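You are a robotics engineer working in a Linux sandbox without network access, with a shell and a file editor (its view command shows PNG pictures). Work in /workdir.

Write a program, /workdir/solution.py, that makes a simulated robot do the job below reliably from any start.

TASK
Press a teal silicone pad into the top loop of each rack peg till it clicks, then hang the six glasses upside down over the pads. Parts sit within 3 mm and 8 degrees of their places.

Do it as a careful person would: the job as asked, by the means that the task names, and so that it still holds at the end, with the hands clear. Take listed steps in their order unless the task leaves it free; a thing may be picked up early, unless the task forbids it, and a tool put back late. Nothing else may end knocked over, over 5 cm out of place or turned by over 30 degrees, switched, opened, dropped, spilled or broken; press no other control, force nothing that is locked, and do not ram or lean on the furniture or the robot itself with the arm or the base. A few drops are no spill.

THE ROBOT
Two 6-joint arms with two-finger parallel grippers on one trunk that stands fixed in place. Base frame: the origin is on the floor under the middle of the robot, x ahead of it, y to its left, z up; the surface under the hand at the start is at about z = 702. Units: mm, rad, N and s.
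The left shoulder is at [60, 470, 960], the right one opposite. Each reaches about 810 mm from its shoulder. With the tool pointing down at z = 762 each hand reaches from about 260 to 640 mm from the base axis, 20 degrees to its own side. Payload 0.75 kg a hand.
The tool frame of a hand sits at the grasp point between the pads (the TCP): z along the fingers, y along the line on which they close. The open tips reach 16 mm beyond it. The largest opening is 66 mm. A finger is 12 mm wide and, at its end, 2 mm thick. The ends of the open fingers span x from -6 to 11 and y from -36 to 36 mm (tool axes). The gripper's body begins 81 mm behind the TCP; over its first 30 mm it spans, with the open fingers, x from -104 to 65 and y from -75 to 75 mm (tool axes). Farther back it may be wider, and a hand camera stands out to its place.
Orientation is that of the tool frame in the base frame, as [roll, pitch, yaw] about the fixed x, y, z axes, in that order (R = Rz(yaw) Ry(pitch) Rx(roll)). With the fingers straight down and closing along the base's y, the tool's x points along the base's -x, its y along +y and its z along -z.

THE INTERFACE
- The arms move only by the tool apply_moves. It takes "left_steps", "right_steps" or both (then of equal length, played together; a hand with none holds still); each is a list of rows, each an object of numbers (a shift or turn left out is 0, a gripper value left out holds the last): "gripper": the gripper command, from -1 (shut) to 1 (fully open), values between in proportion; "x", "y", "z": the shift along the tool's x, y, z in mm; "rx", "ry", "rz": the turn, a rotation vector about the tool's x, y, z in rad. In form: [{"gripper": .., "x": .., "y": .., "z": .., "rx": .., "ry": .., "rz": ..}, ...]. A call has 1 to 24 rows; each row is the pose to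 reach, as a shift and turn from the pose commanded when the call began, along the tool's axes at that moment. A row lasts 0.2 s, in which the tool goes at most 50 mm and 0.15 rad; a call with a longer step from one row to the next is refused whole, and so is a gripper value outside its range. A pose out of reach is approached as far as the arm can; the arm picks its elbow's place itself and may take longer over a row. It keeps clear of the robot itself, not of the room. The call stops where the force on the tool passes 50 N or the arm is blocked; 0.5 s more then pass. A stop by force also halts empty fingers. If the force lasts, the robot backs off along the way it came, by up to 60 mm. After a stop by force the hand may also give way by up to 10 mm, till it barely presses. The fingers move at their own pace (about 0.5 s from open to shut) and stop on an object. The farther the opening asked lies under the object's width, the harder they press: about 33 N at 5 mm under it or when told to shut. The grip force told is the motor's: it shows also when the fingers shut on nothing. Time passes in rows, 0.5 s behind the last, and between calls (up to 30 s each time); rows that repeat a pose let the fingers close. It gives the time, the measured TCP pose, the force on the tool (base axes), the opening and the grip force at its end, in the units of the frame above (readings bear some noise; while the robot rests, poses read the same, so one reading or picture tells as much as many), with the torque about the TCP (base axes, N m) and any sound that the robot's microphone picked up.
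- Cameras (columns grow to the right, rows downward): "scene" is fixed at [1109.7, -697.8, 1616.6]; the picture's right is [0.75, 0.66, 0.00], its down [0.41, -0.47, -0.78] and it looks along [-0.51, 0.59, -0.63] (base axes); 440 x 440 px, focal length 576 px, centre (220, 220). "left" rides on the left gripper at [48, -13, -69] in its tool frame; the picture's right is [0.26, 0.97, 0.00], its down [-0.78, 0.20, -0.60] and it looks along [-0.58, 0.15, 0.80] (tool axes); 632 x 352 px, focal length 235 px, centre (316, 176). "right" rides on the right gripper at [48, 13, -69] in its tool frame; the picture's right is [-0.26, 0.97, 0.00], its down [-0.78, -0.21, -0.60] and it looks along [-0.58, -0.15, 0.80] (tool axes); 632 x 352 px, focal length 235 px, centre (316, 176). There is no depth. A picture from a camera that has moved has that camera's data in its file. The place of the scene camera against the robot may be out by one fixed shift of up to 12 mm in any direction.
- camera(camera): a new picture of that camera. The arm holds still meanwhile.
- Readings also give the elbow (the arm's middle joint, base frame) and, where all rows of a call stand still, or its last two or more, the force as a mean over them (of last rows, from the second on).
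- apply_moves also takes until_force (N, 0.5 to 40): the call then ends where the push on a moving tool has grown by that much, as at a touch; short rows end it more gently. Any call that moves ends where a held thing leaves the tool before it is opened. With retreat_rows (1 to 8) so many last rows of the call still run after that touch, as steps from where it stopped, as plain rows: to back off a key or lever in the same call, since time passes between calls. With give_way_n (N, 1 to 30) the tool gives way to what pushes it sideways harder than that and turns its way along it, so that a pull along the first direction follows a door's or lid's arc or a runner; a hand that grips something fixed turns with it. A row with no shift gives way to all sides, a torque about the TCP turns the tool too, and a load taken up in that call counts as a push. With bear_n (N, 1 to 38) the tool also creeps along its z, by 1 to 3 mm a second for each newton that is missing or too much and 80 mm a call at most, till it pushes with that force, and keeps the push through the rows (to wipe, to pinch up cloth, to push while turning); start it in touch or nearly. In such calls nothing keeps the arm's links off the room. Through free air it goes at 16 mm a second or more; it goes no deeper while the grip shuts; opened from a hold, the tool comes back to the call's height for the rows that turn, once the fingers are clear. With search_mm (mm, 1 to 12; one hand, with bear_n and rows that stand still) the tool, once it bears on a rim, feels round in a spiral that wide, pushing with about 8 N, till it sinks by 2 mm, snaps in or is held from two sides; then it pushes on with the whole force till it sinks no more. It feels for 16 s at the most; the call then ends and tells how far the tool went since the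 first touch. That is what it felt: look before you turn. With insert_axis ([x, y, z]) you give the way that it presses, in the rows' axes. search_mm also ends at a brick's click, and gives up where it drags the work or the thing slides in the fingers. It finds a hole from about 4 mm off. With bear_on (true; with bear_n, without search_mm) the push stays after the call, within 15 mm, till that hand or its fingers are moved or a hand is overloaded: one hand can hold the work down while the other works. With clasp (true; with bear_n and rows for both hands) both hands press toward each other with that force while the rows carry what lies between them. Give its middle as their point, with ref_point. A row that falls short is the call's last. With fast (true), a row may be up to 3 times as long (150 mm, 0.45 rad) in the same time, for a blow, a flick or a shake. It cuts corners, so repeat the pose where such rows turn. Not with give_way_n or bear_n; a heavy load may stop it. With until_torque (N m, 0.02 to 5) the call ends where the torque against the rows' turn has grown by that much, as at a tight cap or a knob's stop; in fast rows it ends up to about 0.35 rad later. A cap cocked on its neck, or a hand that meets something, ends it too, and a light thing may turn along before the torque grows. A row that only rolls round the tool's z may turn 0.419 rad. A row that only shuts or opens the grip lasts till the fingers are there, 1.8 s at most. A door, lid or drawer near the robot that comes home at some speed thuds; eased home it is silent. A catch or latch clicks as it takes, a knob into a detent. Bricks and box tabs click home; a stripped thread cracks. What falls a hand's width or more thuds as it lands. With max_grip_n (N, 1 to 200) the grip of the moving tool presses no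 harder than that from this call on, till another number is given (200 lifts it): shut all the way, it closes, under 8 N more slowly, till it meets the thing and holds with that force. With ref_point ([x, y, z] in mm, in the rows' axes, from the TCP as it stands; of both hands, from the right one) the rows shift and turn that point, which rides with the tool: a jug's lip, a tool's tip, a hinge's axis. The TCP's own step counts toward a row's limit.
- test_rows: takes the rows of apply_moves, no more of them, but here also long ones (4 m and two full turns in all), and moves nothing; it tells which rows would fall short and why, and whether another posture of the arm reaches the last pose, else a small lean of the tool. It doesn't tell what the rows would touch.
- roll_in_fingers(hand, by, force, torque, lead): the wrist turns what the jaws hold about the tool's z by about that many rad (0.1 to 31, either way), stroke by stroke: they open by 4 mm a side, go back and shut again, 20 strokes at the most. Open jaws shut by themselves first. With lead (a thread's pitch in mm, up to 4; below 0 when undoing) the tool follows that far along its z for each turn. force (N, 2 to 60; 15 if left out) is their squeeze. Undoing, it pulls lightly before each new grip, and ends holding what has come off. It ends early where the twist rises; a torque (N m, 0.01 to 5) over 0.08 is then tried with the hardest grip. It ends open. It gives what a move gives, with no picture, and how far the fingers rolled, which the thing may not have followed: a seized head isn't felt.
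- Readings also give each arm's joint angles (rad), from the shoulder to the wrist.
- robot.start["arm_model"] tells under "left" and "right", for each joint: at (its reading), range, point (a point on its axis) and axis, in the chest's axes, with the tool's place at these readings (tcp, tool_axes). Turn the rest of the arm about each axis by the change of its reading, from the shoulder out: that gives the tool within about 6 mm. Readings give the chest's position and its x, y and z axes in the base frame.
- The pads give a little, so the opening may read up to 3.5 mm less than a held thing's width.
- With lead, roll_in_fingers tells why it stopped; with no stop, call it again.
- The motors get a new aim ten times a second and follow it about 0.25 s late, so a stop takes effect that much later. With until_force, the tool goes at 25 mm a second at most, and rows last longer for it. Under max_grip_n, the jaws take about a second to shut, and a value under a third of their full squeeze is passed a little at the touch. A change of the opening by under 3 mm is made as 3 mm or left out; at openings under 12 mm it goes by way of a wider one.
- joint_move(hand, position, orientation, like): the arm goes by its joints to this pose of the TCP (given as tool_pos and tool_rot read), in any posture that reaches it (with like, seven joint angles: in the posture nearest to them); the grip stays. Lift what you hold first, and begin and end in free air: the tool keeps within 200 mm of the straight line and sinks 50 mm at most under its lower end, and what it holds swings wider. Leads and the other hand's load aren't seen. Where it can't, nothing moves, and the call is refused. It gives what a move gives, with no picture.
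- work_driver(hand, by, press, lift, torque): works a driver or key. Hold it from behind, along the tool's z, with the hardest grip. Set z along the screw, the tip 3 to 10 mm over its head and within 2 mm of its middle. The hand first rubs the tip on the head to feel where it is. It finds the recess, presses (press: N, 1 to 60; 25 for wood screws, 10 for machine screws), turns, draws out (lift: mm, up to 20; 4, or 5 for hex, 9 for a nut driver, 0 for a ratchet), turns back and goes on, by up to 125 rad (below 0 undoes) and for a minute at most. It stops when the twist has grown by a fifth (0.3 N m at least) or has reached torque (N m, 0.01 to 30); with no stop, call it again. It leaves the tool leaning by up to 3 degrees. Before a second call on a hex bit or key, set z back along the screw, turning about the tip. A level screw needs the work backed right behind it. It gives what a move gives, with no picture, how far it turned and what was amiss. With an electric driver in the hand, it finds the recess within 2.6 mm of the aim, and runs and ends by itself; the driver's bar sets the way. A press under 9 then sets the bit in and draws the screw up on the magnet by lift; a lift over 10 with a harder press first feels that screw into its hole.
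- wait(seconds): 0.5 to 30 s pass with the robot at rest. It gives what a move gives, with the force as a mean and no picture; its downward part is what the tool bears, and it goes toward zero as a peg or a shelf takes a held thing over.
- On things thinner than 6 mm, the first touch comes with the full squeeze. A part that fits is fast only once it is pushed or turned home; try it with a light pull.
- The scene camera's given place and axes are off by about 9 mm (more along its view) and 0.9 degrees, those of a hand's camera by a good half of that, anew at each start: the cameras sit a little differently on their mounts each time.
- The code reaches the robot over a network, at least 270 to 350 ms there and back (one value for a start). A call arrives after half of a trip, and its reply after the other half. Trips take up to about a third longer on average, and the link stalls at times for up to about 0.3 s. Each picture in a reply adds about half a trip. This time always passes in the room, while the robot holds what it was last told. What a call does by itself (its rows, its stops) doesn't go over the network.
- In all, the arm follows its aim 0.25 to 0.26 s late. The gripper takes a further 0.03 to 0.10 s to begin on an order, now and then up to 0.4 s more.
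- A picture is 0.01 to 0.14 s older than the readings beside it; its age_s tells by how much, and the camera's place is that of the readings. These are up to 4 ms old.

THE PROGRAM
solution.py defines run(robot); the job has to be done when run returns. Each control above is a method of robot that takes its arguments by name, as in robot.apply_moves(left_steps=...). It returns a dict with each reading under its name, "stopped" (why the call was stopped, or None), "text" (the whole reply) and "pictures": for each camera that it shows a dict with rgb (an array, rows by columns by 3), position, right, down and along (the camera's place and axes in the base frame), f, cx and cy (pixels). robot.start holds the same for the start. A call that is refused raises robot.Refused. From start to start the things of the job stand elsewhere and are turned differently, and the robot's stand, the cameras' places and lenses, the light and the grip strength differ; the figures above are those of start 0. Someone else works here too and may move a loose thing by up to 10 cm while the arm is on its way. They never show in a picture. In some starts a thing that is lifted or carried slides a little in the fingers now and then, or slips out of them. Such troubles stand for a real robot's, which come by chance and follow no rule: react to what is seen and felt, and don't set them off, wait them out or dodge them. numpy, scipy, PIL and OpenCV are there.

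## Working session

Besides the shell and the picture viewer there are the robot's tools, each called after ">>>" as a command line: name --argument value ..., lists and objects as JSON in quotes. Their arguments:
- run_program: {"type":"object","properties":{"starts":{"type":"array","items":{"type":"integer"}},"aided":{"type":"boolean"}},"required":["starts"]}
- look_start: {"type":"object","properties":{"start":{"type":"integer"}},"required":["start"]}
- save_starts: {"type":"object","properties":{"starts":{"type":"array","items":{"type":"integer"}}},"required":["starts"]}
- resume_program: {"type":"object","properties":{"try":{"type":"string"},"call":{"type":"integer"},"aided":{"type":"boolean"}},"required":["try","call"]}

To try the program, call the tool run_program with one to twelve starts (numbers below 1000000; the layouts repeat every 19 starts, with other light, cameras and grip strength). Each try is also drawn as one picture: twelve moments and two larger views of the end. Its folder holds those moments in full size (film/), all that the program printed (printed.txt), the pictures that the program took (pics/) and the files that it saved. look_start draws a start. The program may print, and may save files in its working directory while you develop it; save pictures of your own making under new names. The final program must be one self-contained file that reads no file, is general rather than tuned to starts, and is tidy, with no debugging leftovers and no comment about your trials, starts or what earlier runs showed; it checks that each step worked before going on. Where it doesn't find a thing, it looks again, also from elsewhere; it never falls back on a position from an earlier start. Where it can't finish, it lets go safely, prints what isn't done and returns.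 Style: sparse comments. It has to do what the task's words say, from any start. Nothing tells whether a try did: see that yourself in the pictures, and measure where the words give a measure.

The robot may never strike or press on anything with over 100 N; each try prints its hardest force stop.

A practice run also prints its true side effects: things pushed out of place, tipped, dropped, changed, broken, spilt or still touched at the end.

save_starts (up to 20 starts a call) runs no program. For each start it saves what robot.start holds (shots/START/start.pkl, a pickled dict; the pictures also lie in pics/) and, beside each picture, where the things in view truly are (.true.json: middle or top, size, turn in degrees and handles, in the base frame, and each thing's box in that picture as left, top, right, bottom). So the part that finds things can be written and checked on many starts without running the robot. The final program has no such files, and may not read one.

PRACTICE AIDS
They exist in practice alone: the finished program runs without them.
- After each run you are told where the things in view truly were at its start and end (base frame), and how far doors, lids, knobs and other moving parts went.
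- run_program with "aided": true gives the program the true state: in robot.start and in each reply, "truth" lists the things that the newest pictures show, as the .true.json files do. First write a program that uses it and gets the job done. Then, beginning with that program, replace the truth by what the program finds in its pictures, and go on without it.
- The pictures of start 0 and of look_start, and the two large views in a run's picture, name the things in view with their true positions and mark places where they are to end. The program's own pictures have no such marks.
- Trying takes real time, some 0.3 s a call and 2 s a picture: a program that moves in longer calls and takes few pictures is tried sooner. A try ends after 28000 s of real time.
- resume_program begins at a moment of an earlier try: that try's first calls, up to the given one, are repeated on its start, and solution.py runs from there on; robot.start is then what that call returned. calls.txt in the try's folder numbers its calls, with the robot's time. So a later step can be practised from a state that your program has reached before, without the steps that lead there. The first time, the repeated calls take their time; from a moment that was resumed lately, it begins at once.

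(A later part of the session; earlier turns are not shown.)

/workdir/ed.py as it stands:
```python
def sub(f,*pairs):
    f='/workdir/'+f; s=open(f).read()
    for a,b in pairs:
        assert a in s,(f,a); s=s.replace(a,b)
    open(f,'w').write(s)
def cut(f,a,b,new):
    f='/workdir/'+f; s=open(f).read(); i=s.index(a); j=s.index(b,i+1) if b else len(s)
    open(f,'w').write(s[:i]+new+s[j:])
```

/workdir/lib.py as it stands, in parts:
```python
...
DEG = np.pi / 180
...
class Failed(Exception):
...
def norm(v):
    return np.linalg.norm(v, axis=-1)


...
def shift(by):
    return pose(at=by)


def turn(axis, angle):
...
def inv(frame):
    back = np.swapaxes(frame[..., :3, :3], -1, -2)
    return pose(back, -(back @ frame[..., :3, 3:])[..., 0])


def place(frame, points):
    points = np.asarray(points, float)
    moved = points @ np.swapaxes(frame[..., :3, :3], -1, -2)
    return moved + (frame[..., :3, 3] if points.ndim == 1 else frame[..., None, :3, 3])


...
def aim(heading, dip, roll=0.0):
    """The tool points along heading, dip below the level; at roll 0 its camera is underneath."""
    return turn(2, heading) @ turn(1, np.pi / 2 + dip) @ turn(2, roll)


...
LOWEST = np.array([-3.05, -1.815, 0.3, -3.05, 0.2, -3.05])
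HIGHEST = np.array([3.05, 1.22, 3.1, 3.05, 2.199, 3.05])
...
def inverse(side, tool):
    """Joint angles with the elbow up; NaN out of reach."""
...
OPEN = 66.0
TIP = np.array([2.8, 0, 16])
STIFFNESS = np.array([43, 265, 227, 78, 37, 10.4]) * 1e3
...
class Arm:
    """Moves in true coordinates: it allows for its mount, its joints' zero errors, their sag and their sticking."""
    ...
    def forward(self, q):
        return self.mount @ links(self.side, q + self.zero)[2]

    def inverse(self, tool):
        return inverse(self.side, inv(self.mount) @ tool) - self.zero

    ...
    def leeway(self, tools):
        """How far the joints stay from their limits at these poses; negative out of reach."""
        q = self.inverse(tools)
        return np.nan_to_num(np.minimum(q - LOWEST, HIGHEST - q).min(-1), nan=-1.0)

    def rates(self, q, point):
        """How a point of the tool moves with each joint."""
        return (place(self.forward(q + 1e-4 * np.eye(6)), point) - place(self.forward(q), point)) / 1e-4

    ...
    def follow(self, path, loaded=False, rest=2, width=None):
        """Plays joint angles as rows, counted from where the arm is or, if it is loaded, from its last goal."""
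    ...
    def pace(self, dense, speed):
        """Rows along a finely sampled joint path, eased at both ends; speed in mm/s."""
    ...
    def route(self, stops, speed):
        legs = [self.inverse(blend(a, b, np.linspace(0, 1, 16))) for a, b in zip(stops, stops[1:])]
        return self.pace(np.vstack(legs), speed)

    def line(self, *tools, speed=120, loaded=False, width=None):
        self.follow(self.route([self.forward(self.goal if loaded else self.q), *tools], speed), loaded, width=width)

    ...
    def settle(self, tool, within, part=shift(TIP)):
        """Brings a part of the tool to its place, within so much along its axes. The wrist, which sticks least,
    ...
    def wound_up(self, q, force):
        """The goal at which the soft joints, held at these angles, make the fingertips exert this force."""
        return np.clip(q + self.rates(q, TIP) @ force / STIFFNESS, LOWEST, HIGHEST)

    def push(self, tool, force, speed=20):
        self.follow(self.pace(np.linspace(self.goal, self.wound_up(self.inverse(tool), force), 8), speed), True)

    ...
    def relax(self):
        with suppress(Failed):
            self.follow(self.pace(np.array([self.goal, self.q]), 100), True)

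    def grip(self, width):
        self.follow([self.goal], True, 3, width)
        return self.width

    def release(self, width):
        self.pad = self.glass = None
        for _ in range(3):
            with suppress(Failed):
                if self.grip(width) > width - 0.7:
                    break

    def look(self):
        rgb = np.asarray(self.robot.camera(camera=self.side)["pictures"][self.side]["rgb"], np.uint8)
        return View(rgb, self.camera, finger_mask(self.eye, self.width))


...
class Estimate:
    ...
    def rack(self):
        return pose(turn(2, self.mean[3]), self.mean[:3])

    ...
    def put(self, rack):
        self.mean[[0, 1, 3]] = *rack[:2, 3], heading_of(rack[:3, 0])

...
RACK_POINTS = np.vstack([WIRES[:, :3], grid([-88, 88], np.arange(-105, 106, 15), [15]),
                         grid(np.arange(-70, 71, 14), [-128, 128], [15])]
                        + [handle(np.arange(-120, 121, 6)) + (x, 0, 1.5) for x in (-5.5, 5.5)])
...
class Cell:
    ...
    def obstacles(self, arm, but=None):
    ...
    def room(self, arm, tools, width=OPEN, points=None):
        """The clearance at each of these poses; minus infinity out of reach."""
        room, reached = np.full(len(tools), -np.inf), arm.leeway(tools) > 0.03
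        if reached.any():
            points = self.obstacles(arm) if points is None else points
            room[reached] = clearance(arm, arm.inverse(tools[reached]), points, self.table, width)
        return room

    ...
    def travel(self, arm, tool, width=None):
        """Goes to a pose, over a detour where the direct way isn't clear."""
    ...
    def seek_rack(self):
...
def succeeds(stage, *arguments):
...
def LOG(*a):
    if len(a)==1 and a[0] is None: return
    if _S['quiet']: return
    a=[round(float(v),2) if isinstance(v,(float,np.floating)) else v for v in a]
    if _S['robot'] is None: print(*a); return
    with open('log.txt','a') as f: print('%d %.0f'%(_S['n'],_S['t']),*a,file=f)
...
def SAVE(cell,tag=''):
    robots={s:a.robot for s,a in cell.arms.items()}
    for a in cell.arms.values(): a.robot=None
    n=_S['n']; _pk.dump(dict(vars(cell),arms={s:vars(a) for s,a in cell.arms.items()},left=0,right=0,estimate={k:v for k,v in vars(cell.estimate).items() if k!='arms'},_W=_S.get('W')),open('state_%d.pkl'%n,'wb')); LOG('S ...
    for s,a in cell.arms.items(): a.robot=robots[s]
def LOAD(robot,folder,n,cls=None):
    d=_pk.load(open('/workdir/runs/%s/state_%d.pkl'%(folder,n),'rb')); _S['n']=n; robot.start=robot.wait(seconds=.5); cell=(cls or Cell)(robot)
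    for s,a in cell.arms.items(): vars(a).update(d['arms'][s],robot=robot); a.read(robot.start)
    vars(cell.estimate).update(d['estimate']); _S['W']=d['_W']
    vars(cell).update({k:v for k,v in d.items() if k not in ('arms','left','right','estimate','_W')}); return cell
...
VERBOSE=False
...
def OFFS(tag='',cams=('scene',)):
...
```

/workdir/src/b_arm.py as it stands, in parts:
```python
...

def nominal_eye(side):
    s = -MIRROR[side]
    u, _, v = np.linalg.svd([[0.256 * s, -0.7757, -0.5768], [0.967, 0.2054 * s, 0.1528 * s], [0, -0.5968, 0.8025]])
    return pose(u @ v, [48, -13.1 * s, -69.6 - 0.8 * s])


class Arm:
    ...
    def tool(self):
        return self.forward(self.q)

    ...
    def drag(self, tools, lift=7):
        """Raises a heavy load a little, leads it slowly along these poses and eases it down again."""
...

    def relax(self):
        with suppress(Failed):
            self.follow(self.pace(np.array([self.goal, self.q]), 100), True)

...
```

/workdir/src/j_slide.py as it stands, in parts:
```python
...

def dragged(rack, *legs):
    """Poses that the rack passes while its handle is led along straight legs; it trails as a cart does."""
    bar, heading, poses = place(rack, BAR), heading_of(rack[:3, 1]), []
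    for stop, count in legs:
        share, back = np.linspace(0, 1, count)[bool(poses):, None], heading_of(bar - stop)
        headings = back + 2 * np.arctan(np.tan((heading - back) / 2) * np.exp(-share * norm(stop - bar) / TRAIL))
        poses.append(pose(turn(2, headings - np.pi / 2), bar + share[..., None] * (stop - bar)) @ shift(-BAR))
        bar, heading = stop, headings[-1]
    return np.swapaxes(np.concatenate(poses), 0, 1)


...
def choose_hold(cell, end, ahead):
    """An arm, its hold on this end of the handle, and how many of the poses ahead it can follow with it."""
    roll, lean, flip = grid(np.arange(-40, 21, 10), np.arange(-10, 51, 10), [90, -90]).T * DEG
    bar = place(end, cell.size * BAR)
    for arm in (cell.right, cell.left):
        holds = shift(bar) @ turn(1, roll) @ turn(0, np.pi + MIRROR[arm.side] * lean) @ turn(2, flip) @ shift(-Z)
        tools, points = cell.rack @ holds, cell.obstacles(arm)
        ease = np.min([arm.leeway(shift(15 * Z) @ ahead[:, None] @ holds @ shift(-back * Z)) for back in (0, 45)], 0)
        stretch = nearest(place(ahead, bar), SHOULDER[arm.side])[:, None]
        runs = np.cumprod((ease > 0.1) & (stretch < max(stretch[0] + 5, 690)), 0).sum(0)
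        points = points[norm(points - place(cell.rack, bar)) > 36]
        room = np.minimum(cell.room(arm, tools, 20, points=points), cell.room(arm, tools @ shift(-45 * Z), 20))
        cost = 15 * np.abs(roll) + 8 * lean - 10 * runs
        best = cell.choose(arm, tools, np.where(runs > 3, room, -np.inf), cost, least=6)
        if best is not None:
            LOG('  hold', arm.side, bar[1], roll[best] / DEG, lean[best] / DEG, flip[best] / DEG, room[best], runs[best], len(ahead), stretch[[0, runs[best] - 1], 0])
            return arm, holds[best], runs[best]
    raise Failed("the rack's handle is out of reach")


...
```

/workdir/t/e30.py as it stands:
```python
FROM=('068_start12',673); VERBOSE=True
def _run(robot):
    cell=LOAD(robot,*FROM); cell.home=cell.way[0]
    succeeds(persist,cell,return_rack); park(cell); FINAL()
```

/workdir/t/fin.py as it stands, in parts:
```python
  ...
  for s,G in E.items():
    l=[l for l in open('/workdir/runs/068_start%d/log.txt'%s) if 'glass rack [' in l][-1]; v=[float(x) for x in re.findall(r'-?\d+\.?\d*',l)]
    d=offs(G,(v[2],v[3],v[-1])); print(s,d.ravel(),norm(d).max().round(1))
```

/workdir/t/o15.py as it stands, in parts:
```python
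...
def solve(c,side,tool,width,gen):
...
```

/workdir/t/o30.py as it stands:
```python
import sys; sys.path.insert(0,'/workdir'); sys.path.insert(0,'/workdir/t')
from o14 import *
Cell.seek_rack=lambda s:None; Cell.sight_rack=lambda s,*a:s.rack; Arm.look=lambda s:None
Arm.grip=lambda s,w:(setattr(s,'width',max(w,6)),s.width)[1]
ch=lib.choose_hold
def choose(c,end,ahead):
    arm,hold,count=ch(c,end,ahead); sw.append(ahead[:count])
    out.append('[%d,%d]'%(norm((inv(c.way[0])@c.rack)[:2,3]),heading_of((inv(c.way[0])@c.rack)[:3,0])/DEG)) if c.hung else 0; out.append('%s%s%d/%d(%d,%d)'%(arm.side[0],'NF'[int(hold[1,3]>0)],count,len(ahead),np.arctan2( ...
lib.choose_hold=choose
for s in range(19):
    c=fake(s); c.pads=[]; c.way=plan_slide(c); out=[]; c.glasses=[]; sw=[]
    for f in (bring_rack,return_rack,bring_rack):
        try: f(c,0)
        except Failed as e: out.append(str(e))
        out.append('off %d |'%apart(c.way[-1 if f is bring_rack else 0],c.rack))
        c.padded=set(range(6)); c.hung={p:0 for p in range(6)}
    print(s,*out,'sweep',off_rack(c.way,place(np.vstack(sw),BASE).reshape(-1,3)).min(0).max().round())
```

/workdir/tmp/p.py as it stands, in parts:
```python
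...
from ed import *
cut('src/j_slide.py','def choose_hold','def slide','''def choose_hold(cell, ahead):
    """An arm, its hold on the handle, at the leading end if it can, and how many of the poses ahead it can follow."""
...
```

```bash
cd /workdir && cat > t/e36.py <<'E'
FROM=('068_start12',673)
def go(arm,tools,speed,fz,new,n=14):
    path=arm.route(tools,speed); force=new
    for part in np.array_split(path,-(-len(path)//n)):
        f=np.linspace(force,new,len(part)+1)[1:]; force=new
        arm.follow([arm.wound_up(q,ff) for q,ff in zip(part,f)],True,0)
        J=arm.rates(arm.q,TIP); C=J.T@(J/STIFFNESS[:,None]); d=(arm.goal-arm.q)@J
        new=np.r_[np.linalg.solve(C[:2,:2],d[:2]-C[:2,2]*fz),fz]
        LOG('lag',(arm.tool-arm.forward(part[-1]))[:3,3],'read',arm.force,'F',new,arm.width); OFFS('')
    return new
def _run(robot):
    cell=LOAD(robot,*FROM); cell.home=cell.way[0]; cell.seek_rack(); OFFS('begin')
    arm=cell.right
    hold=shift(cell.size*np.array([0,105,198]))@turn(1,-45*DEG)@turn(0,np.pi+10*DEG)@turn(2,90*DEG)
    LOG(cell.room(arm,(cell.rack@hold)[None],20,cell.obstacles(arm)[len(RACK_POINTS):]))
    cell.travel(arm, cell.rack @ hold @ shift(-45 * Z), width=20)
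    arm.line(cell.rack @ hold, speed=40); arm.settle(cell.rack @ hold, 1.5)
    arm.grip(0); OFFS('grip'); t0=shift(3*Z)@arm.tool; d=cell.rack[:3,1]
    arm.push(t0,15*Z,10); OFFS('lifted')
    new=go(arm,[t0,shift(55*d)@t0],4,15,15*Z,24)
    new=go(arm,[shift(55*d)@t0,shift(110*d)@t0],12,15,new)
    arm.push(shift(-3*Z)@arm.tool,0*Z,8); arm.relax(); arm.release(20); arm.line(arm.tool @ shift(-45 * Z), speed=60)
    cell.estimate.put(shift(110*d)@cell.rack); cell.seek_rack(); OFFS('mid'); SAVE(cell)
    hold=shift([0,-142,3])@aim(90*DEG,48*DEG,np.pi)@shift(-TIP); pre=shift(-15*Y)@hold
    LOG(arm.leeway(cell.rack@pre),cell.room(arm,(cell.rack@pre)[None]),arm.inverse(cell.rack@pre))
    cell.travel(arm, shift(60*Z)@cell.rack @ pre, width=OPEN); arm.line(shift(15*Z)@cell.rack @ pre,speed=60)
    arm.line(cell.rack @ pre, speed=30); arm.settle(cell.rack @ pre, 1.5); arm.look()
    go(arm,cell.rack@np.array([pre,shift(170*Y)@pre]),10,0,np.zeros(3))
    arm.look()
    arm.follow(arm.pace(np.array([arm.goal,arm.q]),10),True)
E
python build.py t/e36.py
```

```text
(no output)
```

>>> resume_program --try "068_start12" --call 673 --aided true

```text
start 12: the program crashed; ended at 1627 s after 51 calls; force stops 1, the hardest at 51 N; side effects: drip tray was pushed out of place; picture: runs/085_start12/film.png
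truly, at the start (base frame, mm): embossed glass middle [375.0, 415.0, 748.0], turned -102.0 degrees; embossed glass middle [510.0, 428.0, 748.0], turned -69.0 degrees; embossed glass middle [401.0, 299.0, 748.0], turned 99.0 degrees; embossed glass middle [557.0, 191.0, 748.0], turned 30.0 degrees; embossed glass middle [520.0, 316.0, 748.0], turned -84.0 degrees; embossed glass middle [758.0, 328.0, 748.0], turned -66.0 degrees; silicone pad middle [624.0, -192.0, 704.0], turned -137.0 degrees; silicone pad middle [509.0, -183.0, 704.0], turned 108.0 degrees; silicone pad middle [404.0, -7.0, 704.0], turned 83.0 degrees; silicone pad middle [584.0, -353.0, 704.0], turned 80.0 degrees; silicone pad middle [450.0, -90.0, 704.0], turned -59.0 degrees; silicone pad middle [476.0, -311.0, 704.0], turned -98.0 degrees; glass rack middle [593.0, 11.0, 811.0], turned -78.0 degrees; drip tray middle [593.0, 11.0, 704.0], turned -78.0 degrees
truly, at the end (base frame, mm): embossed glass middle [547.0, -71.0, 831.0], turned -166.0 degrees; embossed glass middle [595.0, 11.0, 831.0], turned -172.0 degrees; embossed glass middle [439.0, -9.0, 831.0], turned -167.0 degrees; embossed glass middle [484.0, 73.0, 831.0], turned 17.0 degrees; embossed glass middle [502.0, -149.0, 831.0], turned -128.0 degrees; embossed glass middle [397.0, -91.0, 831.0], turned 82.0 degrees; drip tray middle [504.0, -21.0, 704.0], turned -120.0 degrees; glass rack middle [505.0, -19.0, 811.0], turned -120.0 degrees; folded paper middle [634.0, -287.0, 702.0], its own corners [[624.0, -224.0, 709.0], [638.0, -350.0, 696.0], [645.0, -349.0, 696.0], [629.0, -224.0, 709.0]], 100% lying open; folded paper middle [689.0, -329.0, 699.0], its own corners [[698.0, -268.0, 696.0], [675.0, -390.0, 704.0],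 [682.0, -391.0, 704.0], [703.0, -269.0, 696.0]], 100% lying open; folded paper middle [741.0, -219.0, 710.0], its own corners [[704.0, -291.0, 696.0], [772.0, -207.0, 697.0], [729.0, -187.0, 715.0], [700.0, -288.0, 698.0]], 100% lying open; folded paper middle [703.0, -308.0, 704.0], its own corners [[642.0, -307.0, 701.0], [733.0, -328.0, 701.0], [735.0, -291.0, 699.0], [642.0, -301.0, 700.0]], 100% lying open; folded paper middle [709.0, -361.0, 707.0], its own corners [[646.0, -376.0, 707.0], [774.0, -352.0, 709.0], [773.0, -345.0, 708.0], [645.0, -370.0, 706.0]], 100% lying open; folded paper middle [727.0, -337.0, 699.0], its own corners [[730.0, -267.0, 696.0], [707.0, -375.0, 696.0], [741.0, -378.0, 696.0], [735.0, -267.0, 696.0]], 100% lying open; folded paper middle [762.0, -340.0, 701.0], its own corners [[759.0, -269.0, 707.0], [759.0, -411.0, 697.0], [767.0, -410.0, 697.0], [764.0, -269.0, 707.0]], 100% lying open; folded paper middle [726.0, -405.0, 704.0], its own corners [[674.0, -423.0, 703.0], [752.0, -409.0, 696.0], [745.0, -385.0, 705.0], [672.0, -418.0, 705.0]], 100% lying open
truly, parts that move: tea box flap turns from 0 (shut) to 160 (open) degrees: 134.4 at the start, 134.4 to 134.4 on the way, 134.4 at the end
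Traceback (most recent call last):
  File "solution.py", line 2007, in run
    def run(robot): _run(Spy(robot))
                    ~~~~^^^^^^^^^^^^
  File "solution.py", line 2079, in _run
    go(arm,cell.rack@np.array([pre,shift(170*Y)@pre]),10,0,np.zeros(3))
    ~~^^^^^^^^^^^^^^^^^^^^^^^^^^^^^^^^^^^^^^^^^^^^^^^^^^^^^^^^^^^^^^^^^
  File "solution.py", line 2057, in go
    arm.follow([arm.wound_up(q,ff) for q,ff in zip(part,f)],True,0)
    ~~~~~~~~~~^^^^^^^^^^^^^^^^^^^^^^^^^^^^^^^^^^^^^^^^^^^^^^^^^^^^^
  File "solution.py", line 221, in follow
    raise Failed(f"the {self.side} arm was {self.stopped}")
<run_path>.Failed: the right arm was stopped in row 3 (right hand): the force on the tool passed its limit at 51 N (the readings are from after the stop); the commanded pose is now the measured one
```

```bash
cd /workdir && ./L 085_start12 | cut -c1-170; ls runs/085_start12/pics | grep right.png | tail -3
```

```text
/workdir/runs/085_start12
677 1519 by pads [0. 0. 0.54 -1.52 2.22 0. ] [0.79]
677 1519 true glass rack [384.0, -227.0, 811.0] est-true [1.5 2.27 -4.49] tilt 0 yaw -120.0
678 1519 OFFS begin [384.0, -227.0, 811.0] -120.0 0 mean [-0.83 -0.15] [[0, -1], [-1, 0], [0, -1], [-1, 1], [-2, 0], [-1, 0]] 180
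678 1519 [3.47]
686 1535 OFFS grip [384.0, -227.0, 811.0] -120.0 0 mean [-0.73 -0.29] [[-1, -1], [0, -1], [0, -1], [-2, 1], [-2, 0], [0, 0]] 180
688 1540 OFFS lifted [384.0, -228.0, 812.0] -120.0 0 mean [-0.19 -0.19] [[1, -1], [0, -1], [1, 0], [-1, 1], [-1, 0], [0, 0]] 180
689 1546 lag [0.84 -10.29 -1.18] read [-8.3 -15.4 -12.2] F [3.57 4.08 15. ] 4.7
690 1546 OFFS [392.0, -219.0, 811.0] -121.0 0 mean [-0.08 -1.01] [[0, -2], [0, -1], [1, -1], [-1, -1], [-1, 0], [1, -1]] 180
691 1552 lag [1.85 1.61 3.36] read [-8. -14.4 -11.4] F [1.65 2.61 15. ] 4.8
692 1552 OFFS [405.0, -191.0, 814.0] -120.0 2 mean [-0.52 -1.18] [[0, -2], [1, -1], [0, -2], [-1, 0], [-2, -1], [0, -1]] 178
693 1558 lag [0.09 -2. -0.44] read [-7.7 -18. -12.9] F [2.35 3.4 15. ] 4.8
694 1558 OFFS [411.0, -180.0, 812.0] -120.0 1 mean [-0.21 -1.02] [[0, -1], [1, -1], [0, -2], [-1, -1], [-1, 0], [0, -2]] 179
695 1563 lag [0.12 1.89 0.8 ] read [-9.4 -19. -11.3] F [1.44 2.45 15. ] 4.8
696 1563 OFFS [426.0, -151.0, 812.0] -120.0 1 mean [-0.61 -1.41] [[0, -2], [0, -1], [0, -2], [-2, -1], [-2, 0], [0, -2]] 179
697 1567 lag [-0.39 -0.6 -0.95] read [-11.8 -22.2 -12. ] F [1.84 2.81 15. ] 4.8
698 1567 OFFS [438.0, -131.0, 812.0] -120.0 0 mean [-0.84 -1.58] [[-1, -2], [0, -1], [0, -3], [-1, -1], [-2, -1], [-1, -2]] 180
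705 1584 by pads [0. 0. -0.94 0.01 0.78 0. ] [0.85]
705 1584 true glass rack [438.0, -130.0, 811.0] est-true [3.46 1.8 -4.5 ] tilt 0 yaw -120.0
706 1584 OFFS mid [438.0, -130.0, 811.0] -120.0 0 mean [-0.27 -1.24] [[0, -1], [1, -1], [0, -3], [-1, -1], [-1, 0], [0, -2]] 180
706 1584 0.49 [6.07] [0.37 0.67 2.47 2.4 0.69 -0.05]
706 1584 detour 0.49
712 1605 lag [-1.8 -4.4 0.79] read [-7.6 -9.4 11.6] F [1.58 1.99 0. ] 65.8
713 1605 OFFS [438.0, -130.0, 811.0] -120.0 0 mean [-0.27 -1.24] [[0, -1], [1, -1], [0, -3], [-1, -1], [-1, 0], [0, -2]] 180
714 1609 lag [-0.67 -6.56 0.69] read [-10.7 -16.2 14.5] F [3.08 4.53 0. ] 66.0
715 1609 OFFS [451.0, -110.0, 811.0] -121.0 0 mean [-0.99 -3.47] [[-1, -4], [0, -3], [-1, -4], [-2, -3], [-2, -3], [0, -4]] 180
716 1613 lag [-0.77 -6.21 0.75] read [-11.1 -16.7 11.4] F [4.66 6.88 0. ] 66.0
717 1613 OFFS [464.0, -87.0, 811.0] -121.0 0 mean [-0.26 -8.65] [[0, -11], [-1, -8], [-1, -7], [-1, -10], [-1, -7], [2, -8]] 180
718 1617 lag [-2.31 -2.34 0.79] read [-11.6 -16.9 8.7] F [6.26 8.22 0. ] 66.0
719 1617 OFFS [478.0, -63.0, 811.0] -121.0 0 mean [0.58 -12.54] [[0, -16], [0, -12], [-1, -9], [0, -16], [1, -11], [4, -11]] 179
720 1621 lag [-1.96 -2.24 0.83] read [-9.5 -17.4 6.9] F [7.79 9.53 0. ] 66.0
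721 1621 OFFS [491.0, -42.0, 811.0] -121.0 0 mean [0.32 -14.05] [[-1, -16], [-1, -14], [-1, -11], [-2, -16], [1, -14], [6, -13]] 178
722 1625 lag [1. -0.25 8.99] read [-20.6 -25.6 19.6] F [7.51 9.46 0. ] 65.8
723 1625 OFFS [501.0, -25.0, 811.0] -120.0 0 mean [0.24 -14.27] [[-1, -16], [-1, -15], [-3, -12], [0, -16], [1, -14], [5, -13]] 179
724 1627 ! stopped in row 3 (right hand): the force on the tool passed its limit at 51 N (the readings are from after the stop); the commanded pose is now the measured on
  File "solution.py", line 221, in follow
    raise Failed(f"the {self.side} arm was {self.stopped}")
<run_path>.Failed: the right arm was stopped in row 3 (right hand): the force on the tool passed its limit at 51 N (the readings are from after the stop); the commanded p
740_right.png
768_right.png
774_right.png
```

```bash
cd /workdir && python - <<'E'
from ed import *
cut('src/b_arm.py','    def drag','    def relax','''    def drag(self, tools, lift=11):
        """Raises a load a little and leads it slowly along these poses, ahead of it by as much as the joints give."""
        path, level = self.route(shift(lift * Z) @ tools, 12), tools[0, 2, 3]

        def advance(part):
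            lead = np.clip(self.goal - self.q, -MOST_GIVE, MOST_GIVE)
            self.follow(self.pace(np.vstack([self.goal, np.clip(part + lead, LOWEST, HIGHEST)]), 12), True)
            LOG('  lag', (self.tool - self.forward(part[-1]))[:3, 3].round(), (lead * 1e3).round(), self.width, round(norm(self.force)))

        for part in [path[:1]] + np.array_split(path, -(-len(path) // 8)) + [path[-1:]]:
            advance(part)
            for _ in range(6):
                if self.tool[2, 3] < level + lift - 3:
                    advance(part[-1:])
            LOG(OFFS()) if VERBOSE else 0
            if self.width < 2:
                break
        self.push(shift((level - self.tool[2, 3]) * Z) @ self.tool, np.zeros(3), speed=8)

''')
sub('src/b_arm.py',("1e3\n\n\ndef nominal_eye","1e3\nMOST_GIVE = np.array([0.2, 0.08, 0.06, 0.08, 0.1, 0.05])\n\n\ndef nominal_eye"))
sub('src/j_slide.py',("np.arange(-40, 21, 10)","np.arange(-45, 46, 5)"),("cost = 15 * np.abs(roll) + 8 * lean - 10 * runs","cost = 8 * lean - 4 * runs - 60 * np.minimum(np.abs(roll), 0.6)"),
 ("tools, 20, points","tools, 18, points"),("Z), 20))","Z), 18))"),("width=20","width=18"),("release(20)","release(18)"))
E
python build.py && timeout 550 python t/o30.py | sed 's/ off [0-9]* | \[[^|]*| sweep/ sw/' && sed -i 's/VERBOSE=True/VERBOSE=False/' t/e30.py && python build.py t/e30.py
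```

```text
0 rN29/29(35,0) off 0 | [309,-34] rF19/29(40,20) [113,-33] lF17/17(35,10) [50,-32] rN16/16(35,0) sw 27.0
1 rN29/29(35,0) off 0 | [180,-41] rF24/29(35,20) [80,-40] rF6/17(-40,30) [69,-39] rN16/16(35,-10) sw 19.0
2 rN29/29(45,10) off 0 | [390,-35] rF16/29(35,20) [162,-34] lF16/16(35,10) [50,-32] rN10/16(35,20) sw 27.0
3 rN29/29(35,0) off 0 | [176,-55] rF29/29(40,30) [78,-51] rN16/16(35,-10) sw 39.0
4 rN29/29(35,0) off 0 | [243,-61] rF12/29(-40,30) [119,-59] lF17/17(35,10) [79,-52] rN16/16(35,0) sw 40.0
5 rN29/29(45,0) off 0 | [326,-45] rF18/29(35,20) [128,-42] lF17/17(35,10) [60,-39] rN16/16(35,0) sw 32.0
6 rN29/29(45,20) off 0 | [381,-40] rF14/29(40,20) [186,-39] lF22/22(35,10) [55,-35] rN7/16(35,20) the rack's handle is out of reach sw 30.0
7 rN29/29(35,0) off 0 | [208,-54] rF18/29(-40,30) [87,-52] lF17/17(40,10) [72,-47] rN16/16(35,-10) sw 37.0
8 rN29/29(35,0) off 0 | [160,-50] rF29/29(40,30) [72,-47] rN16/16(35,-10) sw 37.0
9 rN29/29(35,0) off 0 | [180,-43] rF29/29(35,20) [63,-41] rN16/16(35,-10) sw 34.0
10 rN29/29(45,0) off 0 | [335,-36] rF18/29(40,20) [127,-34] lF16/16(35,10) [51,-33] rN16/16(35,10) sw 28.0
11 rN29/29(35,0) off 0 | [257,-37] rF24/29(40,20) [75,-35] rF5/16(15,30) [68,-35] lF16/16(35,10) [54,-35] rN16/16(35,-10) sw 29.0
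12 rN29/29(40,0) off 0 | [316,-45] rF18/29(35,20) [127,-43] lF16/16(35,10) [61,-39] rN16/16(35,0) sw 32.0
13 rN29/29(45,10) off 0 | [370,-31] rF16/29(35,20) [156,-30] lF19/19(35,10) [46,-30] rN14/16(35,20) sw 25.0
14 rN29/29(40,0) off 0 | [315,-36] rF18/29(35,20) [123,-35] lF17/17(35,10) [52,-33] rN16/16(35,10) sw 28.0
15 rN29/29(35,0) off 0 | [302,-47] rF19/29(40,20) [117,-44] lF17/17(35,0) [63,-40] rN16/16(35,0) sw 33.0
16 rN29/29(35,0) off 0 | [260,-43] rF20/29(40,20) [104,-41] lF17/17(35,10) [60,-39] rN16/16(35,0) sw 32.0
17 rN29/29(35,0) off 0 | [300,-42] rF21/29(40,20) [100,-39] lF16/16(35,10) [58,-37] rN16/16(35,0) sw 31.0
18 rN29/29(35,0) off 0 | [251,-36] rF24/29(35,20) [74,-34] rF5/17(15,30) [65,-34] rF4/16(15,30) [62,-34] rN16/16(35,-10) sw 14.0
```

>>> resume_program --try "068_start12" --call 673 --aided true

```text
start 12: the program ran to its end; ended at 2007 s after 215 calls; force stops 7, the hardest at 50 N; side effects: drip tray was pushed out of place; picture: runs/086_start12/film.png
truly, at the start (base frame, mm): embossed glass middle [375.0, 415.0, 748.0], turned -102.0 degrees; embossed glass middle [510.0, 428.0, 748.0], turned -69.0 degrees; embossed glass middle [401.0, 299.0, 748.0], turned 99.0 degrees; embossed glass middle [557.0, 191.0, 748.0], turned 30.0 degrees; embossed glass middle [520.0, 316.0, 748.0], turned -84.0 degrees; embossed glass middle [758.0, 328.0, 748.0], turned -66.0 degrees; silicone pad middle [624.0, -192.0, 704.0], turned -137.0 degrees; silicone pad middle [509.0, -183.0, 704.0], turned 108.0 degrees; silicone pad middle [404.0, -7.0, 704.0], turned 83.0 degrees; silicone pad middle [584.0, -353.0, 704.0], turned 80.0 degrees; silicone pad middle [450.0, -90.0, 704.0], turned -59.0 degrees; silicone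 pad middle [476.0, -311.0, 704.0], turned -98.0 degrees; glass rack middle [593.0, 11.0, 811.0], turned -78.0 degrees; drip tray middle [593.0, 11.0, 704.0], turned -78.0 degrees
truly, at the end (base frame, mm): embossed glass middle [553.0, -84.0, 831.0], turned -166.0 degrees; embossed glass middle [600.0, -2.0, 831.0], turned -170.0 degrees; embossed glass middle [442.0, -18.0, 831.0], turned -169.0 degrees; embossed glass middle [489.0, 64.0, 831.0], turned 17.0 degrees; embossed glass middle [506.0, -165.0, 831.0], turned -128.0 degrees; embossed glass middle [396.0, -101.0, 831.0], turned 81.0 degrees
truly, parts that move: tea box flap turns from 0 (shut) to 160 (open) degrees: 134.4 at the start, 134.4 to 134.4 on the way, 134.4 at the end
Broke off a step: the left arm was stopped in row 4 (left hand): the force on the tool passed its limit at 50 N (the readings are from after the stop); the commanded pose is now the measured one
```

```bash
cd /workdir && ./L 086_start12 | grep -v "by pads\|true glass\|seen" | cut -c1-150 | head -80
```

```text
/workdir/runs/086_start12
677 1519 slide: off 314.05 [383.02 -227.56] -30.13
678 1519 OFFS [384.0, -227.0, 811.0] -120.0 0 mean [-0.83 -0.15] [[0, -1], [-1, 0], [0, -1], [-1, 1], [-2, 0], [-1, 0]] 180
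678 1519 hold right 89.97 -35.0 20.0 90.0 11.29 18 29 [487.98 675.23]
684 1534 lag [-1. -1. -11.] [0. -4. 1. 6. -5. -0.] 5.6 12
685 1537 lag [-2. -2. -9.] [2. -22. -5. 9. 8. -8.] 5.6 18
686 1539 lag [-3. -3. -7.] [2. -36. -8. -6. 5. 1.] 5.6 20
687 1542 lag [1. -5. -6.] [-0. -48. -9. -20. -8. 4.] 5.6 22
688 1544 lag [-1. -2. -6.] [6. -58. -13. -13. -14. -6.] 5.6 26
689 1547 lag [-1. -1. -6.] [7. -68. -16. -15. -16. -0.] 5.6 28
690 1549 lag [-1. -1. -6.] [7. -78. -20. -18. -11. 5.] 5.6 33
691 1552 lag [-1. -0. 16.] [6. -80. -23. -17. -12. -2.] 5.8 19
692 1557 lag [0. -1. 5.] [6. -40. -31. -20. -9. -3.] 5.8 21
693 1560 lag [2. -1. 1.] [7. -29. -33. -22. -12. -0.] 5.8 21
694 1564 lag [-1. 1. -1.] [10. -27. -34. -14. -10. -5.] 5.8 22
695 1567 lag [-0. -2. -2.] [10. -29. -32. -20. -11. 1.] 5.8 24
696 1571 lag [-2. 2. -3.] [10. -29. -40. -11. -9. -10.] 5.8 25
697 1574 lag [2. 2. 6.] [6. -35. -36. -19. -11. -2.] 5.8 24
698 1578 lag [-1. -3. -5.] [5. -37. -16. -20. -21. 2.] 5.8 28
699 1580 lag [1. -0. -1.] [7. -37. -31. -19. -17. 2.] 5.8 22
700 1583 lag [0. -0. -0.] [9. -40. -26. -25. -19. 11.] 5.8 30
701 1586 lag [0. -2. -1.] [9. -40. -28. -19. -17. 5.] 5.8 31
702 1589 lag [-1. 0. -1.] [10. -40. -33. -17. -21. -2.] 5.8 33
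703 1591 lag [-1. 0. -1.] [10. -30. -55. -17. -9. -4.] 5.8 32
710 1610 slide: off 119.92 [494.51 -63.2 ] -31.24
711 1610 OFFS [493.0, -62.0, 811.0] -121.0 0 mean [-0.56 -0.67] [[0, -1], [0, -1], [0, -2], [-1, 0], [-2, 0], [0, -1]] 180
711 1610 hold left 89.97 -35.0 -10.0 -90.0 11.29 17 17 [663.11 635.43]
720 1633 lag [-3. 1. -11.] [1. -3. -2. 0. 10. -2.] 5.6 11
721 1636 lag [-2. 1. -11.] [1. -16. -6. -8. 6. -7.] 5.6 21
722 1639 lag [-2. 1. -11.] [1. -27. -13. -14. 6. -9.] 5.8 20
723 1642 lag [-3. 1. -11.] [1. -39. -23. -17. 9. -10.] 5.8 24
724 1644 lag [-3. -1. -8.] [-1. -50. -29. -19. 6. -11.] 5.6 31
725 1647 lag [-3. -4. -5.] [-6. -62. -29. -17. 4. -11.] 5.6 35
726 1648 ! stopped in row 4 (left hand): the force on the tool passed its limit at 50 N (the readings are from after the stop); the commanded pose is 
729 1654 FAILED the left arm was stopped in row 4 (left hand): the force on the tool passed its limit at 50 N (the readings are from after the stop); 
732 1662 survey 0 pads [] glasses []
734 1664 slide: off 117.97 [495.78 -61.62] -31.49
735 1664 OFFS [494.0, -59.0, 811.0] -121.0 0 mean [-0.3 -1.47] [[1, -2], [0, -1], [0, -3], [-2, -1], [-1, 0], [0, -2]] 180
735 1664 hold left 89.94 -35.0 -10.0 -90.0 11.28 17 17 [663.34 635.44]
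746 1691 lag [-2. 1. -11.] [0. -6. 5. -5. -4. 3.] 5.4 11
747 1694 lag [-3. 2. -11.] [1. -17. -3. -12. 1. -14.] 5.8 16
748 1696 lag [-2. -1. -8.] [2. -27. -10. -26. -5. -10.] 5.6 24
749 1699 lag [-4. -2. -6.] [-2. -36. -17. -24. 2. -11.] 5.6 19
750 1702 lag [-3. -2. -6.] [-8. -47. -12. -24. -9. -12.] 5.5 34
751 1704 lag [-1. -1. -7.] [-13. -58. -9. -25. -10. -10.] 5.5 27
752 1706 lag [-2. -0. -8.] [-15. -68. -12. -26. -3. -10.] 5.6 28
753 1708 ! stopped in row 7 (left hand): the force on the tool passed its limit at 50 N (the readings are from after the stop); the commanded pose is 
756 1714 FAILED the left arm was stopped in row 7 (left hand): the force on the tool passed its limit at 50 N (the readings are from after the stop); 
759 1722 survey 0 pads [] glasses []
761 1725 slide: off 115.69 [496.29 -58.39] -31.06
762 1725 OFFS [495.0, -57.0, 811.0] -120.0 0 mean [-0.29 -0.87] [[0, -1], [1, -1], [0, -2], [-2, 0], [-1, 0], [0, -2]] 180
762 1725 hold left 89.92 -35.0 -10.0 -90.0 11.28 17 17 [660.84 635.44]
773 1750 lag [-2. 1. -11.] [2. -4. 7. -7. -1. -2.] 5.9 12
774 1753 lag [-2. 1. -11.] [2. -17. 2. -16. -1. -12.] 5.9 12
775 1756 lag [-2. 1. -11.] [2. -29. -6. -20. 1. -18.] 6.0 22
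776 1758 lag [-3. 0. -10.] [0. -41. -13. -22. 1. -16.] 5.9 19
777 1761 lag [-3. -2. -8.] [-2. -53. -18. -25. -2. -15.] 5.9 23
778 1764 lag [-2. -3. -6.] [-6. -65. -17. -30. -6. -12.] 5.8 46
779 1766 lag [-3. -1. -8.] [-12. -76. -18. -26. 5. -14.] 5.9 38
780 1768 ! stopped in row 5 (left hand): the force on the tool passed its limit at 50 N (the readings are from after the stop); the commanded pose is 
783 1774 FAILED the left arm was stopped in row 5 (left hand): the force on the tool passed its limit at 50 N (the readings are from after the stop); 
786 1782 survey 0 pads [] glasses []
788 1784 slide: off 113.38 [497.68 -56.31] -31.24
789 1784 OFFS [497.0, -54.0, 811.0] -120.0 0 mean [-0.9 -1.81] [[0, -2], [0, -1], [0, -3], [-2, -1], [-2, -1], [-1, -2]] 180
789 1784 hold left 89.92 -35.0 -10.0 -90.0 11.28 17 17 [660.71 635.44]
801 1811 lag [-1. 0. -11.] [1. 5. -11. 5. 6. -12.] 6.0 11
802 1814 lag [-4. 3. -11.] [2. -8. -18. -5. 15. -8.] 6.1 14
803 1817 lag [-3. 1. -9.] [2. -21. -17. -18. -7. -7.] 6.0 13
804 1819 lag [-0. -1. -8.] [-1. -33. -17. -21. -17. -12.] 5.9 34
805 1822 lag [-1. 1. -9.] [-1. -45. -21. -21. -4. -11.] 6.0 29
806 1824 lag [-2. -0. -8.] [-1. -57. -24. -22. -6. -8.] 6.0 29
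807 1827 lag [-1. -3. -5.] [-4. -69. -23. -19. -11. -10.] 5.9 50
808 1828 ! stopped in row 2 (left hand): the force on the tool passed its limit at 50 N (the readings are from after the stop); the commanded pose is 
811 1834 FAILED the left arm was stopped in row 2 (left hand): the force on the tool passed its limit at 50 N (the readings are from after the stop); 
814 1842 survey 0 pads [] glasses []
816 1844 slide: off 109.11 [499.79 -51.77] -31.16
817 1844 OFFS [499.0, -51.0, 811.0] -121.0 0 mean [-0.93 -1.44] [[-1, -2], [0, -1], [-1, -2], [-2, -1], [-2, -1], [0, -2]] 180
817 1844 hold left 89.92 -35.0 -10.0 -90.0 11.28 16 16 [659.06 635.44]
825 1865 lag [-1. -1. -11.] [1. -2. 1. 2. 1. -6.] 5.9 19
826 1868 lag [-3. 3. -11.] [1. -13. -13. 3. 24. -16.] 6.0 14
```

```bash
cd /workdir && cat > t/e37.py <<'E'
FROM=('068_start12',673)
_read=Arm.read
def read(self,reply): _read(self,reply); self.torque=np.array(reply[self.side+'_torque']); self.text=reply.get('text')
Arm.read=read
def taus(a):
    T=a.forward(a.q+1e-4*np.eye(6)); t=a.tool
    w=Rotation.from_matrix(T[:,:3,:3]@t[:3,:3].T).as_rotvec()/1e-4
    return a.rates(a.q,np.zeros(3))@a.force/1e3+w@a.torque
def drag(self,tools,lift=7):
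    q0=self.q; g=self.goal.copy(); t0=self.tool
    for d in (0,-15,-30,-40,-50,-60,-70,-80,-90,-70,-50,-35,-20,-35,-50,-65,-80,0):
        self.follow(self.pace(np.array([self.goal,g+np.array([0,d,d*.25,0,0,0])*1e-3]),12),True)
        LOG(d,place(inv(t0)@shift(t0[:3,3]),np.zeros(3)).round()[:0],(self.tool-t0)[:3,3].round(),'dq',((self.q-q0)*1e3).round(),'tau',taus(self)[:5].round(1),'F',self.force.round())
    raise Failed('end')
Arm.drag=drag
def _run(robot):
    cell=LOAD(robot,*FROM); cell.home=cell.way[0]
    succeeds(return_rack,cell,0)
E
python build.py t/e37.py
```

```text
(no output)
```

>>> resume_program --try "068_start12" --call 673 --aided true

```text
start 12: the program ran to its end; ended at 1586 s after 32 calls; force stops 0; side effects: drip tray was pushed out of place; picture: runs/087_start12/film.png
truly, at the start (base frame, mm): embossed glass middle [375.0, 415.0, 748.0], turned -102.0 degrees; embossed glass middle [510.0, 428.0, 748.0], turned -69.0 degrees; embossed glass middle [401.0, 299.0, 748.0], turned 99.0 degrees; embossed glass middle [557.0, 191.0, 748.0], turned 30.0 degrees; embossed glass middle [520.0, 316.0, 748.0], turned -84.0 degrees; embossed glass middle [758.0, 328.0, 748.0], turned -66.0 degrees; silicone pad middle [624.0, -192.0, 704.0], turned -137.0 degrees; silicone pad middle [509.0, -183.0, 704.0], turned 108.0 degrees; silicone pad middle [404.0, -7.0, 704.0], turned 83.0 degrees; silicone pad middle [584.0, -353.0, 704.0], turned 80.0 degrees; silicone pad middle [450.0, -90.0, 704.0], turned -59.0 degrees; silicone pad middle [476.0, -311.0, 704.0], turned -98.0 degrees; glass rack middle [593.0, 11.0, 811.0], turned -78.0 degrees; drip tray middle [593.0, 11.0, 704.0], turned -78.0 degrees
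truly, at the end (base frame, mm): embossed glass middle [437.0, -266.0, 831.0], turned -166.0 degrees; embossed glass middle [485.0, -184.0, 831.0], turned -171.0 degrees; embossed glass middle [326.0, -200.0, 831.0], turned -170.0 degrees; embossed glass middle [374.0, -118.0, 831.0], turned 16.0 degrees; embossed glass middle [390.0, -346.0, 831.0], turned -127.0 degrees; embossed glass middle [280.0, -282.0, 831.0], turned 81.0 degrees; glass rack middle [386.0, -225.0, 811.0], turned -120.0 degrees; drip tray middle [386.0, -225.0, 704.0], turned -121.0 degrees; folded paper middle [634.0, -287.0, 702.0], its own corners [[624.0, -224.0, 709.0], [638.0, -350.0, 696.0], [645.0, -349.0, 696.0], [629.0, -224.0, 709.0]], 100% lying open; folded paper middle [741.0, -219.0, 710.0], its own corners [[704.0, -291.0, 696.0], [772.0, -207.0, 697.0], [729.0, -187.0, 715.0], [700.0, -288.0, 698.0]], 100% lying open; folded paper middle [689.0, -329.0, 699.0], its own corners [[698.0, -268.0, 696.0], [675.0, -390.0, 704.0], [682.0, -391.0, 704.0], [703.0, -269.0, 696.0]], 100% lying open; folded paper middle [703.0, -308.0, 704.0], its own corners [[642.0, -307.0, 701.0], [733.0, -328.0, 701.0], [735.0, -291.0, 699.0], [642.0, -301.0, 700.0]], 100% lying open; folded paper middle [709.0, -361.0, 707.0], its own corners [[646.0, -376.0, 707.0], [774.0, -352.0, 709.0], [773.0, -345.0, 708.0], [645.0, -370.0, 706.0]], 100% lying open; folded paper middle [727.0, -337.0, 699.0], its own corners [[730.0, -267.0, 696.0], [707.0, -375.0, 696.0], [741.0, -378.0, 696.0], [735.0, -267.0, 696.0]], 100% lying open
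Broke off a step: end
```

```bash
cd /workdir && ./L 087_start12 | grep -v "by pads\|true glass\|seen" | cut -c1-150 | head -80
```

```text
/workdir/runs/087_start12
677 1519 slide: off 314.05 [383.02 -227.56] -30.13
678 1519 OFFS [384.0, -227.0, 811.0] -120.0 0 mean [-0.83 -0.15] [[0, -1], [-1, 0], [0, -1], [-1, 1], [-2, 0], [-1, 0]] 180
678 1519 hold right 89.97 -35.0 20.0 90.0 11.29 18 29 [487.98 675.23]
685 1534 0 [] [0. 0. 0.] dq [0. 0. 0. 0. 0. 0.] tau [-0.8 0.2 2.1 0.3 1.1] F [-4. -6. 0.]
686 1537 -15 [] [-0. 0. -0.] dq [0. 1. -2. 4. 2. 1.] tau [0.3 3.5 2.4 0.5 -0.1] F [-1. 0. -8.]
687 1539 -30 [] [-0. 0. 0.] dq [1. 1. -2. 4. 3. 1.] tau [1.1 5.3 2. 0.6 -0.9] F [3. 5. -12.]
688 1542 -40 [] [-0. -0. 0.] dq [-0. -1. -2. 10. 2. 2.] tau [1.6 6.4 1.4 0.5 -1.6] F [5. 9. -14.]
689 1544 -50 [] [-0. -1. 2.] dq [-1. -4. -2. 12. 5. -1.] tau [0.9 7.7 3.3 0.8 -1. ] F [4. 6. -17.]
690 1546 -60 [] [-0. -2. 3.] dq [-1. -9. -2. 17. 13. -2.] tau [0.5 9.4 4.7 1. -0.8] F [4. 4. -20.]
691 1549 -70 [] [1. -3. 4.] dq [-4. -10. -2. 14. 14. 6.] tau [0.4 9.9 5.1 1.3 -0.6] F [4. 5. -21.]
692 1551 -80 [] [1. -3. 5.] dq [-6. -12. -2. 16. 11. 2.] tau [0.8 11.1 4.5 1.2 -1.3] F [7. 9. -24.]
693 1553 -90 [] [2. -4. 5.] dq [-8. -11. -4. 15. 11. 5.] tau [2.1 11.6 3.2 1.2 -2.3] F [9. 14. -26.]
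694 1556 -70 [] [2. -4. 6.] dq [-10. -16. 3. 10. 4. 12.] tau [0.7 7.5 3.1 0.9 -0.9] F [4. 6. -16.]
695 1559 -50 [] [2. -4. 6.] dq [-10. -16. 4. 6. 1. 10.] tau [0.3 4.9 1.7 0.6 -0.6] F [4. 4. -11.]
696 1561 -35 [] [2. -4. 6.] dq [-8. -15. 5. 0. 3. 13.] tau [-0.2 4. 2.5 0.5 0.1] F [1. 0. -8.]
697 1564 -20 [] [2. -4. 5.] dq [-9. -15. 5. 0. -0. 8.] tau [-1. 1.7 1.1 0.2 0.4] F [2. -1. -4.]
698 1566 -35 [] [1. -4. 6.] dq [-6. -16. 4. 4. 7. 4.] tau [-0.9 5.9 3.7 0.6 0.3] F [2. -0. -12.]
699 1569 -50 [] [1. -3. 6.] dq [-7. -15. 2. 12. 6. -2.] tau [-0.3 7.3 4.8 1. 0.2] F [1. 0. -15.]
700 1571 -65 [] [1. -4. 6.] dq [-6. -17. 1. 16. 9. -2.] tau [0.6 9.7 5.7 1.3 -0.4] F [2. 3. -21.]
701 1574 -80 [] [1. -5. 7.] dq [-7. -18. 2. 11. 13. 9.] tau [-0.8 11.1 7.3 1.6 0.2] F [2. -0. -23.]
702 1579 0 [] [3. 1. 1.] dq [-2. 2. -0. -20. -8. 14.] tau [0.1 -0.4 -1.9 -0.5 -0.6] F [4. 4. 0.]
Broke off a step: end
```

```bash
cd /workdir && sed -n '/^def apart/,/^def clear_way/p' src_067/j_slide.py; grep -a "slide: off" runs/06[78]*/log.txt | awk '{print $1,$5}' | tr '\n' ' ' | sed 's/runs\///g;s/\/log.txt//g'
```

```text
def apart(racks, rack):
    return norm(place(racks, BASE) - place(rack, BASE)).max(-1)


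def choose_hold(cell, ahead):
    """An arm, its hold on the handle, and how many of the poses ahead it can follow with it."""
    roll, lean, flip = grid(np.arange(-40, 21, 10), np.arange(-10, 51, 10), [90, -90]).T * DEG
    choices = []
    for arm in (cell.right, cell.left):
        bar = cell.size * BAR * [1, MIRROR[arm.side], 1]
        holds = shift(bar) @ turn(1, roll) @ turn(0, np.pi + MIRROR[arm.side] * lean) @ turn(2, flip) @ shift(-Z)
        tools, points = cell.rack @ holds, cell.obstacles(arm)
        runs = np.cumprod(arm.leeway(ahead[:, None] @ holds) > 0.1, 0).sum(0)
        points = points[norm(points - place(cell.rack, bar)) > 36]
        room = np.minimum(cell.room(arm, tools, 30, points=points), cell.room(arm, tools @ shift(-45 * Z), 30))
        best = cell.choose(arm, tools, np.where(runs > 0, room, -np.inf), 15 * np.abs(roll) + 8 * lean - 10 * runs)
        if best is not None:
            choices.append((arm, holds[best], runs[best]))
            LOG('  hold', arm.side, roll[best] / DEG, lean[best] / DEG, flip[best] / DEG, room[best], runs[best])
    if not choices:
        raise Failed("the rack's handle is out of reach")
    return max(choices, key=lambda choice: choice[2])


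def slide(cell, way, failures):
    """Leads the rack along the way, taking a new hold where an arm's reach or a slip calls for it."""
    for near_enough in np.array([20, 22, 25, 30, 35]) + 10 * failures:
        cell.seek_rack()
        LOG('slide: off', apart(way[-1], cell.rack), cell.rack[:2, 3], heading_of(cell.rack[:3, 0]) / DEG)
        TRUE('tray', cell.rack[:3, 3] + 8 * Z)
        if apart(way[-1], cell.rack) < near_enough:
            return True
        ahead = way[min(np.argmin(apart(way, cell.rack)) + 1, len(way) - 1):]
        arm, hold, count = choose_hold(cell, ahead)
        cell.travel(arm, cell.rack @ hold @ shift(-45 * Z), width=30)
        cell.sight_rack(arm, arm.look())
        try:
            arm.line(cell.rack @ hold, speed=60)
            arm.settle(cell.rack @ hold, 1.5)
            if 2 < arm.grip(0) < 12:
                arm.drag(ahead[:count] @ hold)
        finally:
            cell.estimate.put(arm.tool @ inv(hold))
            cell.estimate.loosen(10)
            arm.relax()
            arm.release(30)
            arm.line(arm.tool @ shift(-45 * Z), speed=60)
    raise Failed("the rack doesn't slide to its place")


def bring_rack(cell, failures):
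    return slide(cell, cell.way, failures)


def return_rack(cell, failures):
    return cell.way is None or slide(cell, cell.way[::-1], failures)


def clear_way(cell, failures):
067_start0:177 388.65 067_start0:191 11.38 067_start0:766 387.84 067_start0:782 9.77 067_start10:175 413.93 067_start10:196 8.98 067_start10:726 396.55 067_start10:742 9.36 067_start11:176 342.29 067_start11:194 3.18 067_start11:780 338.57 067_start11:795 4.73 067_start5:184 426.48 067_start5:199 11.93 067_start5:626 420.43 067_start5:641 5.19 067_start7:168 336.76 067_start7:182 4.98 067_start7:731 340.56 067_start7:749 6.55 067_start8:146 283.17 067_start8:165 6.5 067_start8:654 287.54 067_start8:673 7.75 068_start12:174 413.06 068_start12:188 18.75 068_start12:676 410.37 068_start12:691 251.79 068_start12:706 250.83 068_start12:717 250.81 068_start12:732 250.26 068_start12:744 250.62 068_start12:758 250.38 068_start15:200 411.12 068_start15:216 10.11 068_start15:744 414.59 068_start15:759 6.4 068_start16:204 363.24 068_start16:218 9.86 068_start16:714 366.49 068_start16:729 3.98 068_start18:186 330.36 068_start18:203 5.59 068_start18:984 328.69 068_start18:999 6.57 068_start20:166 271.9 068_start20:183 1.93 068_start20:737 254.29 068_start20:752 8.91 068_start21:231 463.56 068_start21:248 8.5 068_start21:760 455.19 068_start21:779 43.6 068_start21:790 6.9 068_start25:202 459.86 068_start25:217 9.8 068_start25:728 455.12 068_start25:745 15.47 068_start32:219 434.85 068_start32:236 12.16 068_start32:697 434.0 068_start32:713 24.43 068_start32:728 7.16 
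```

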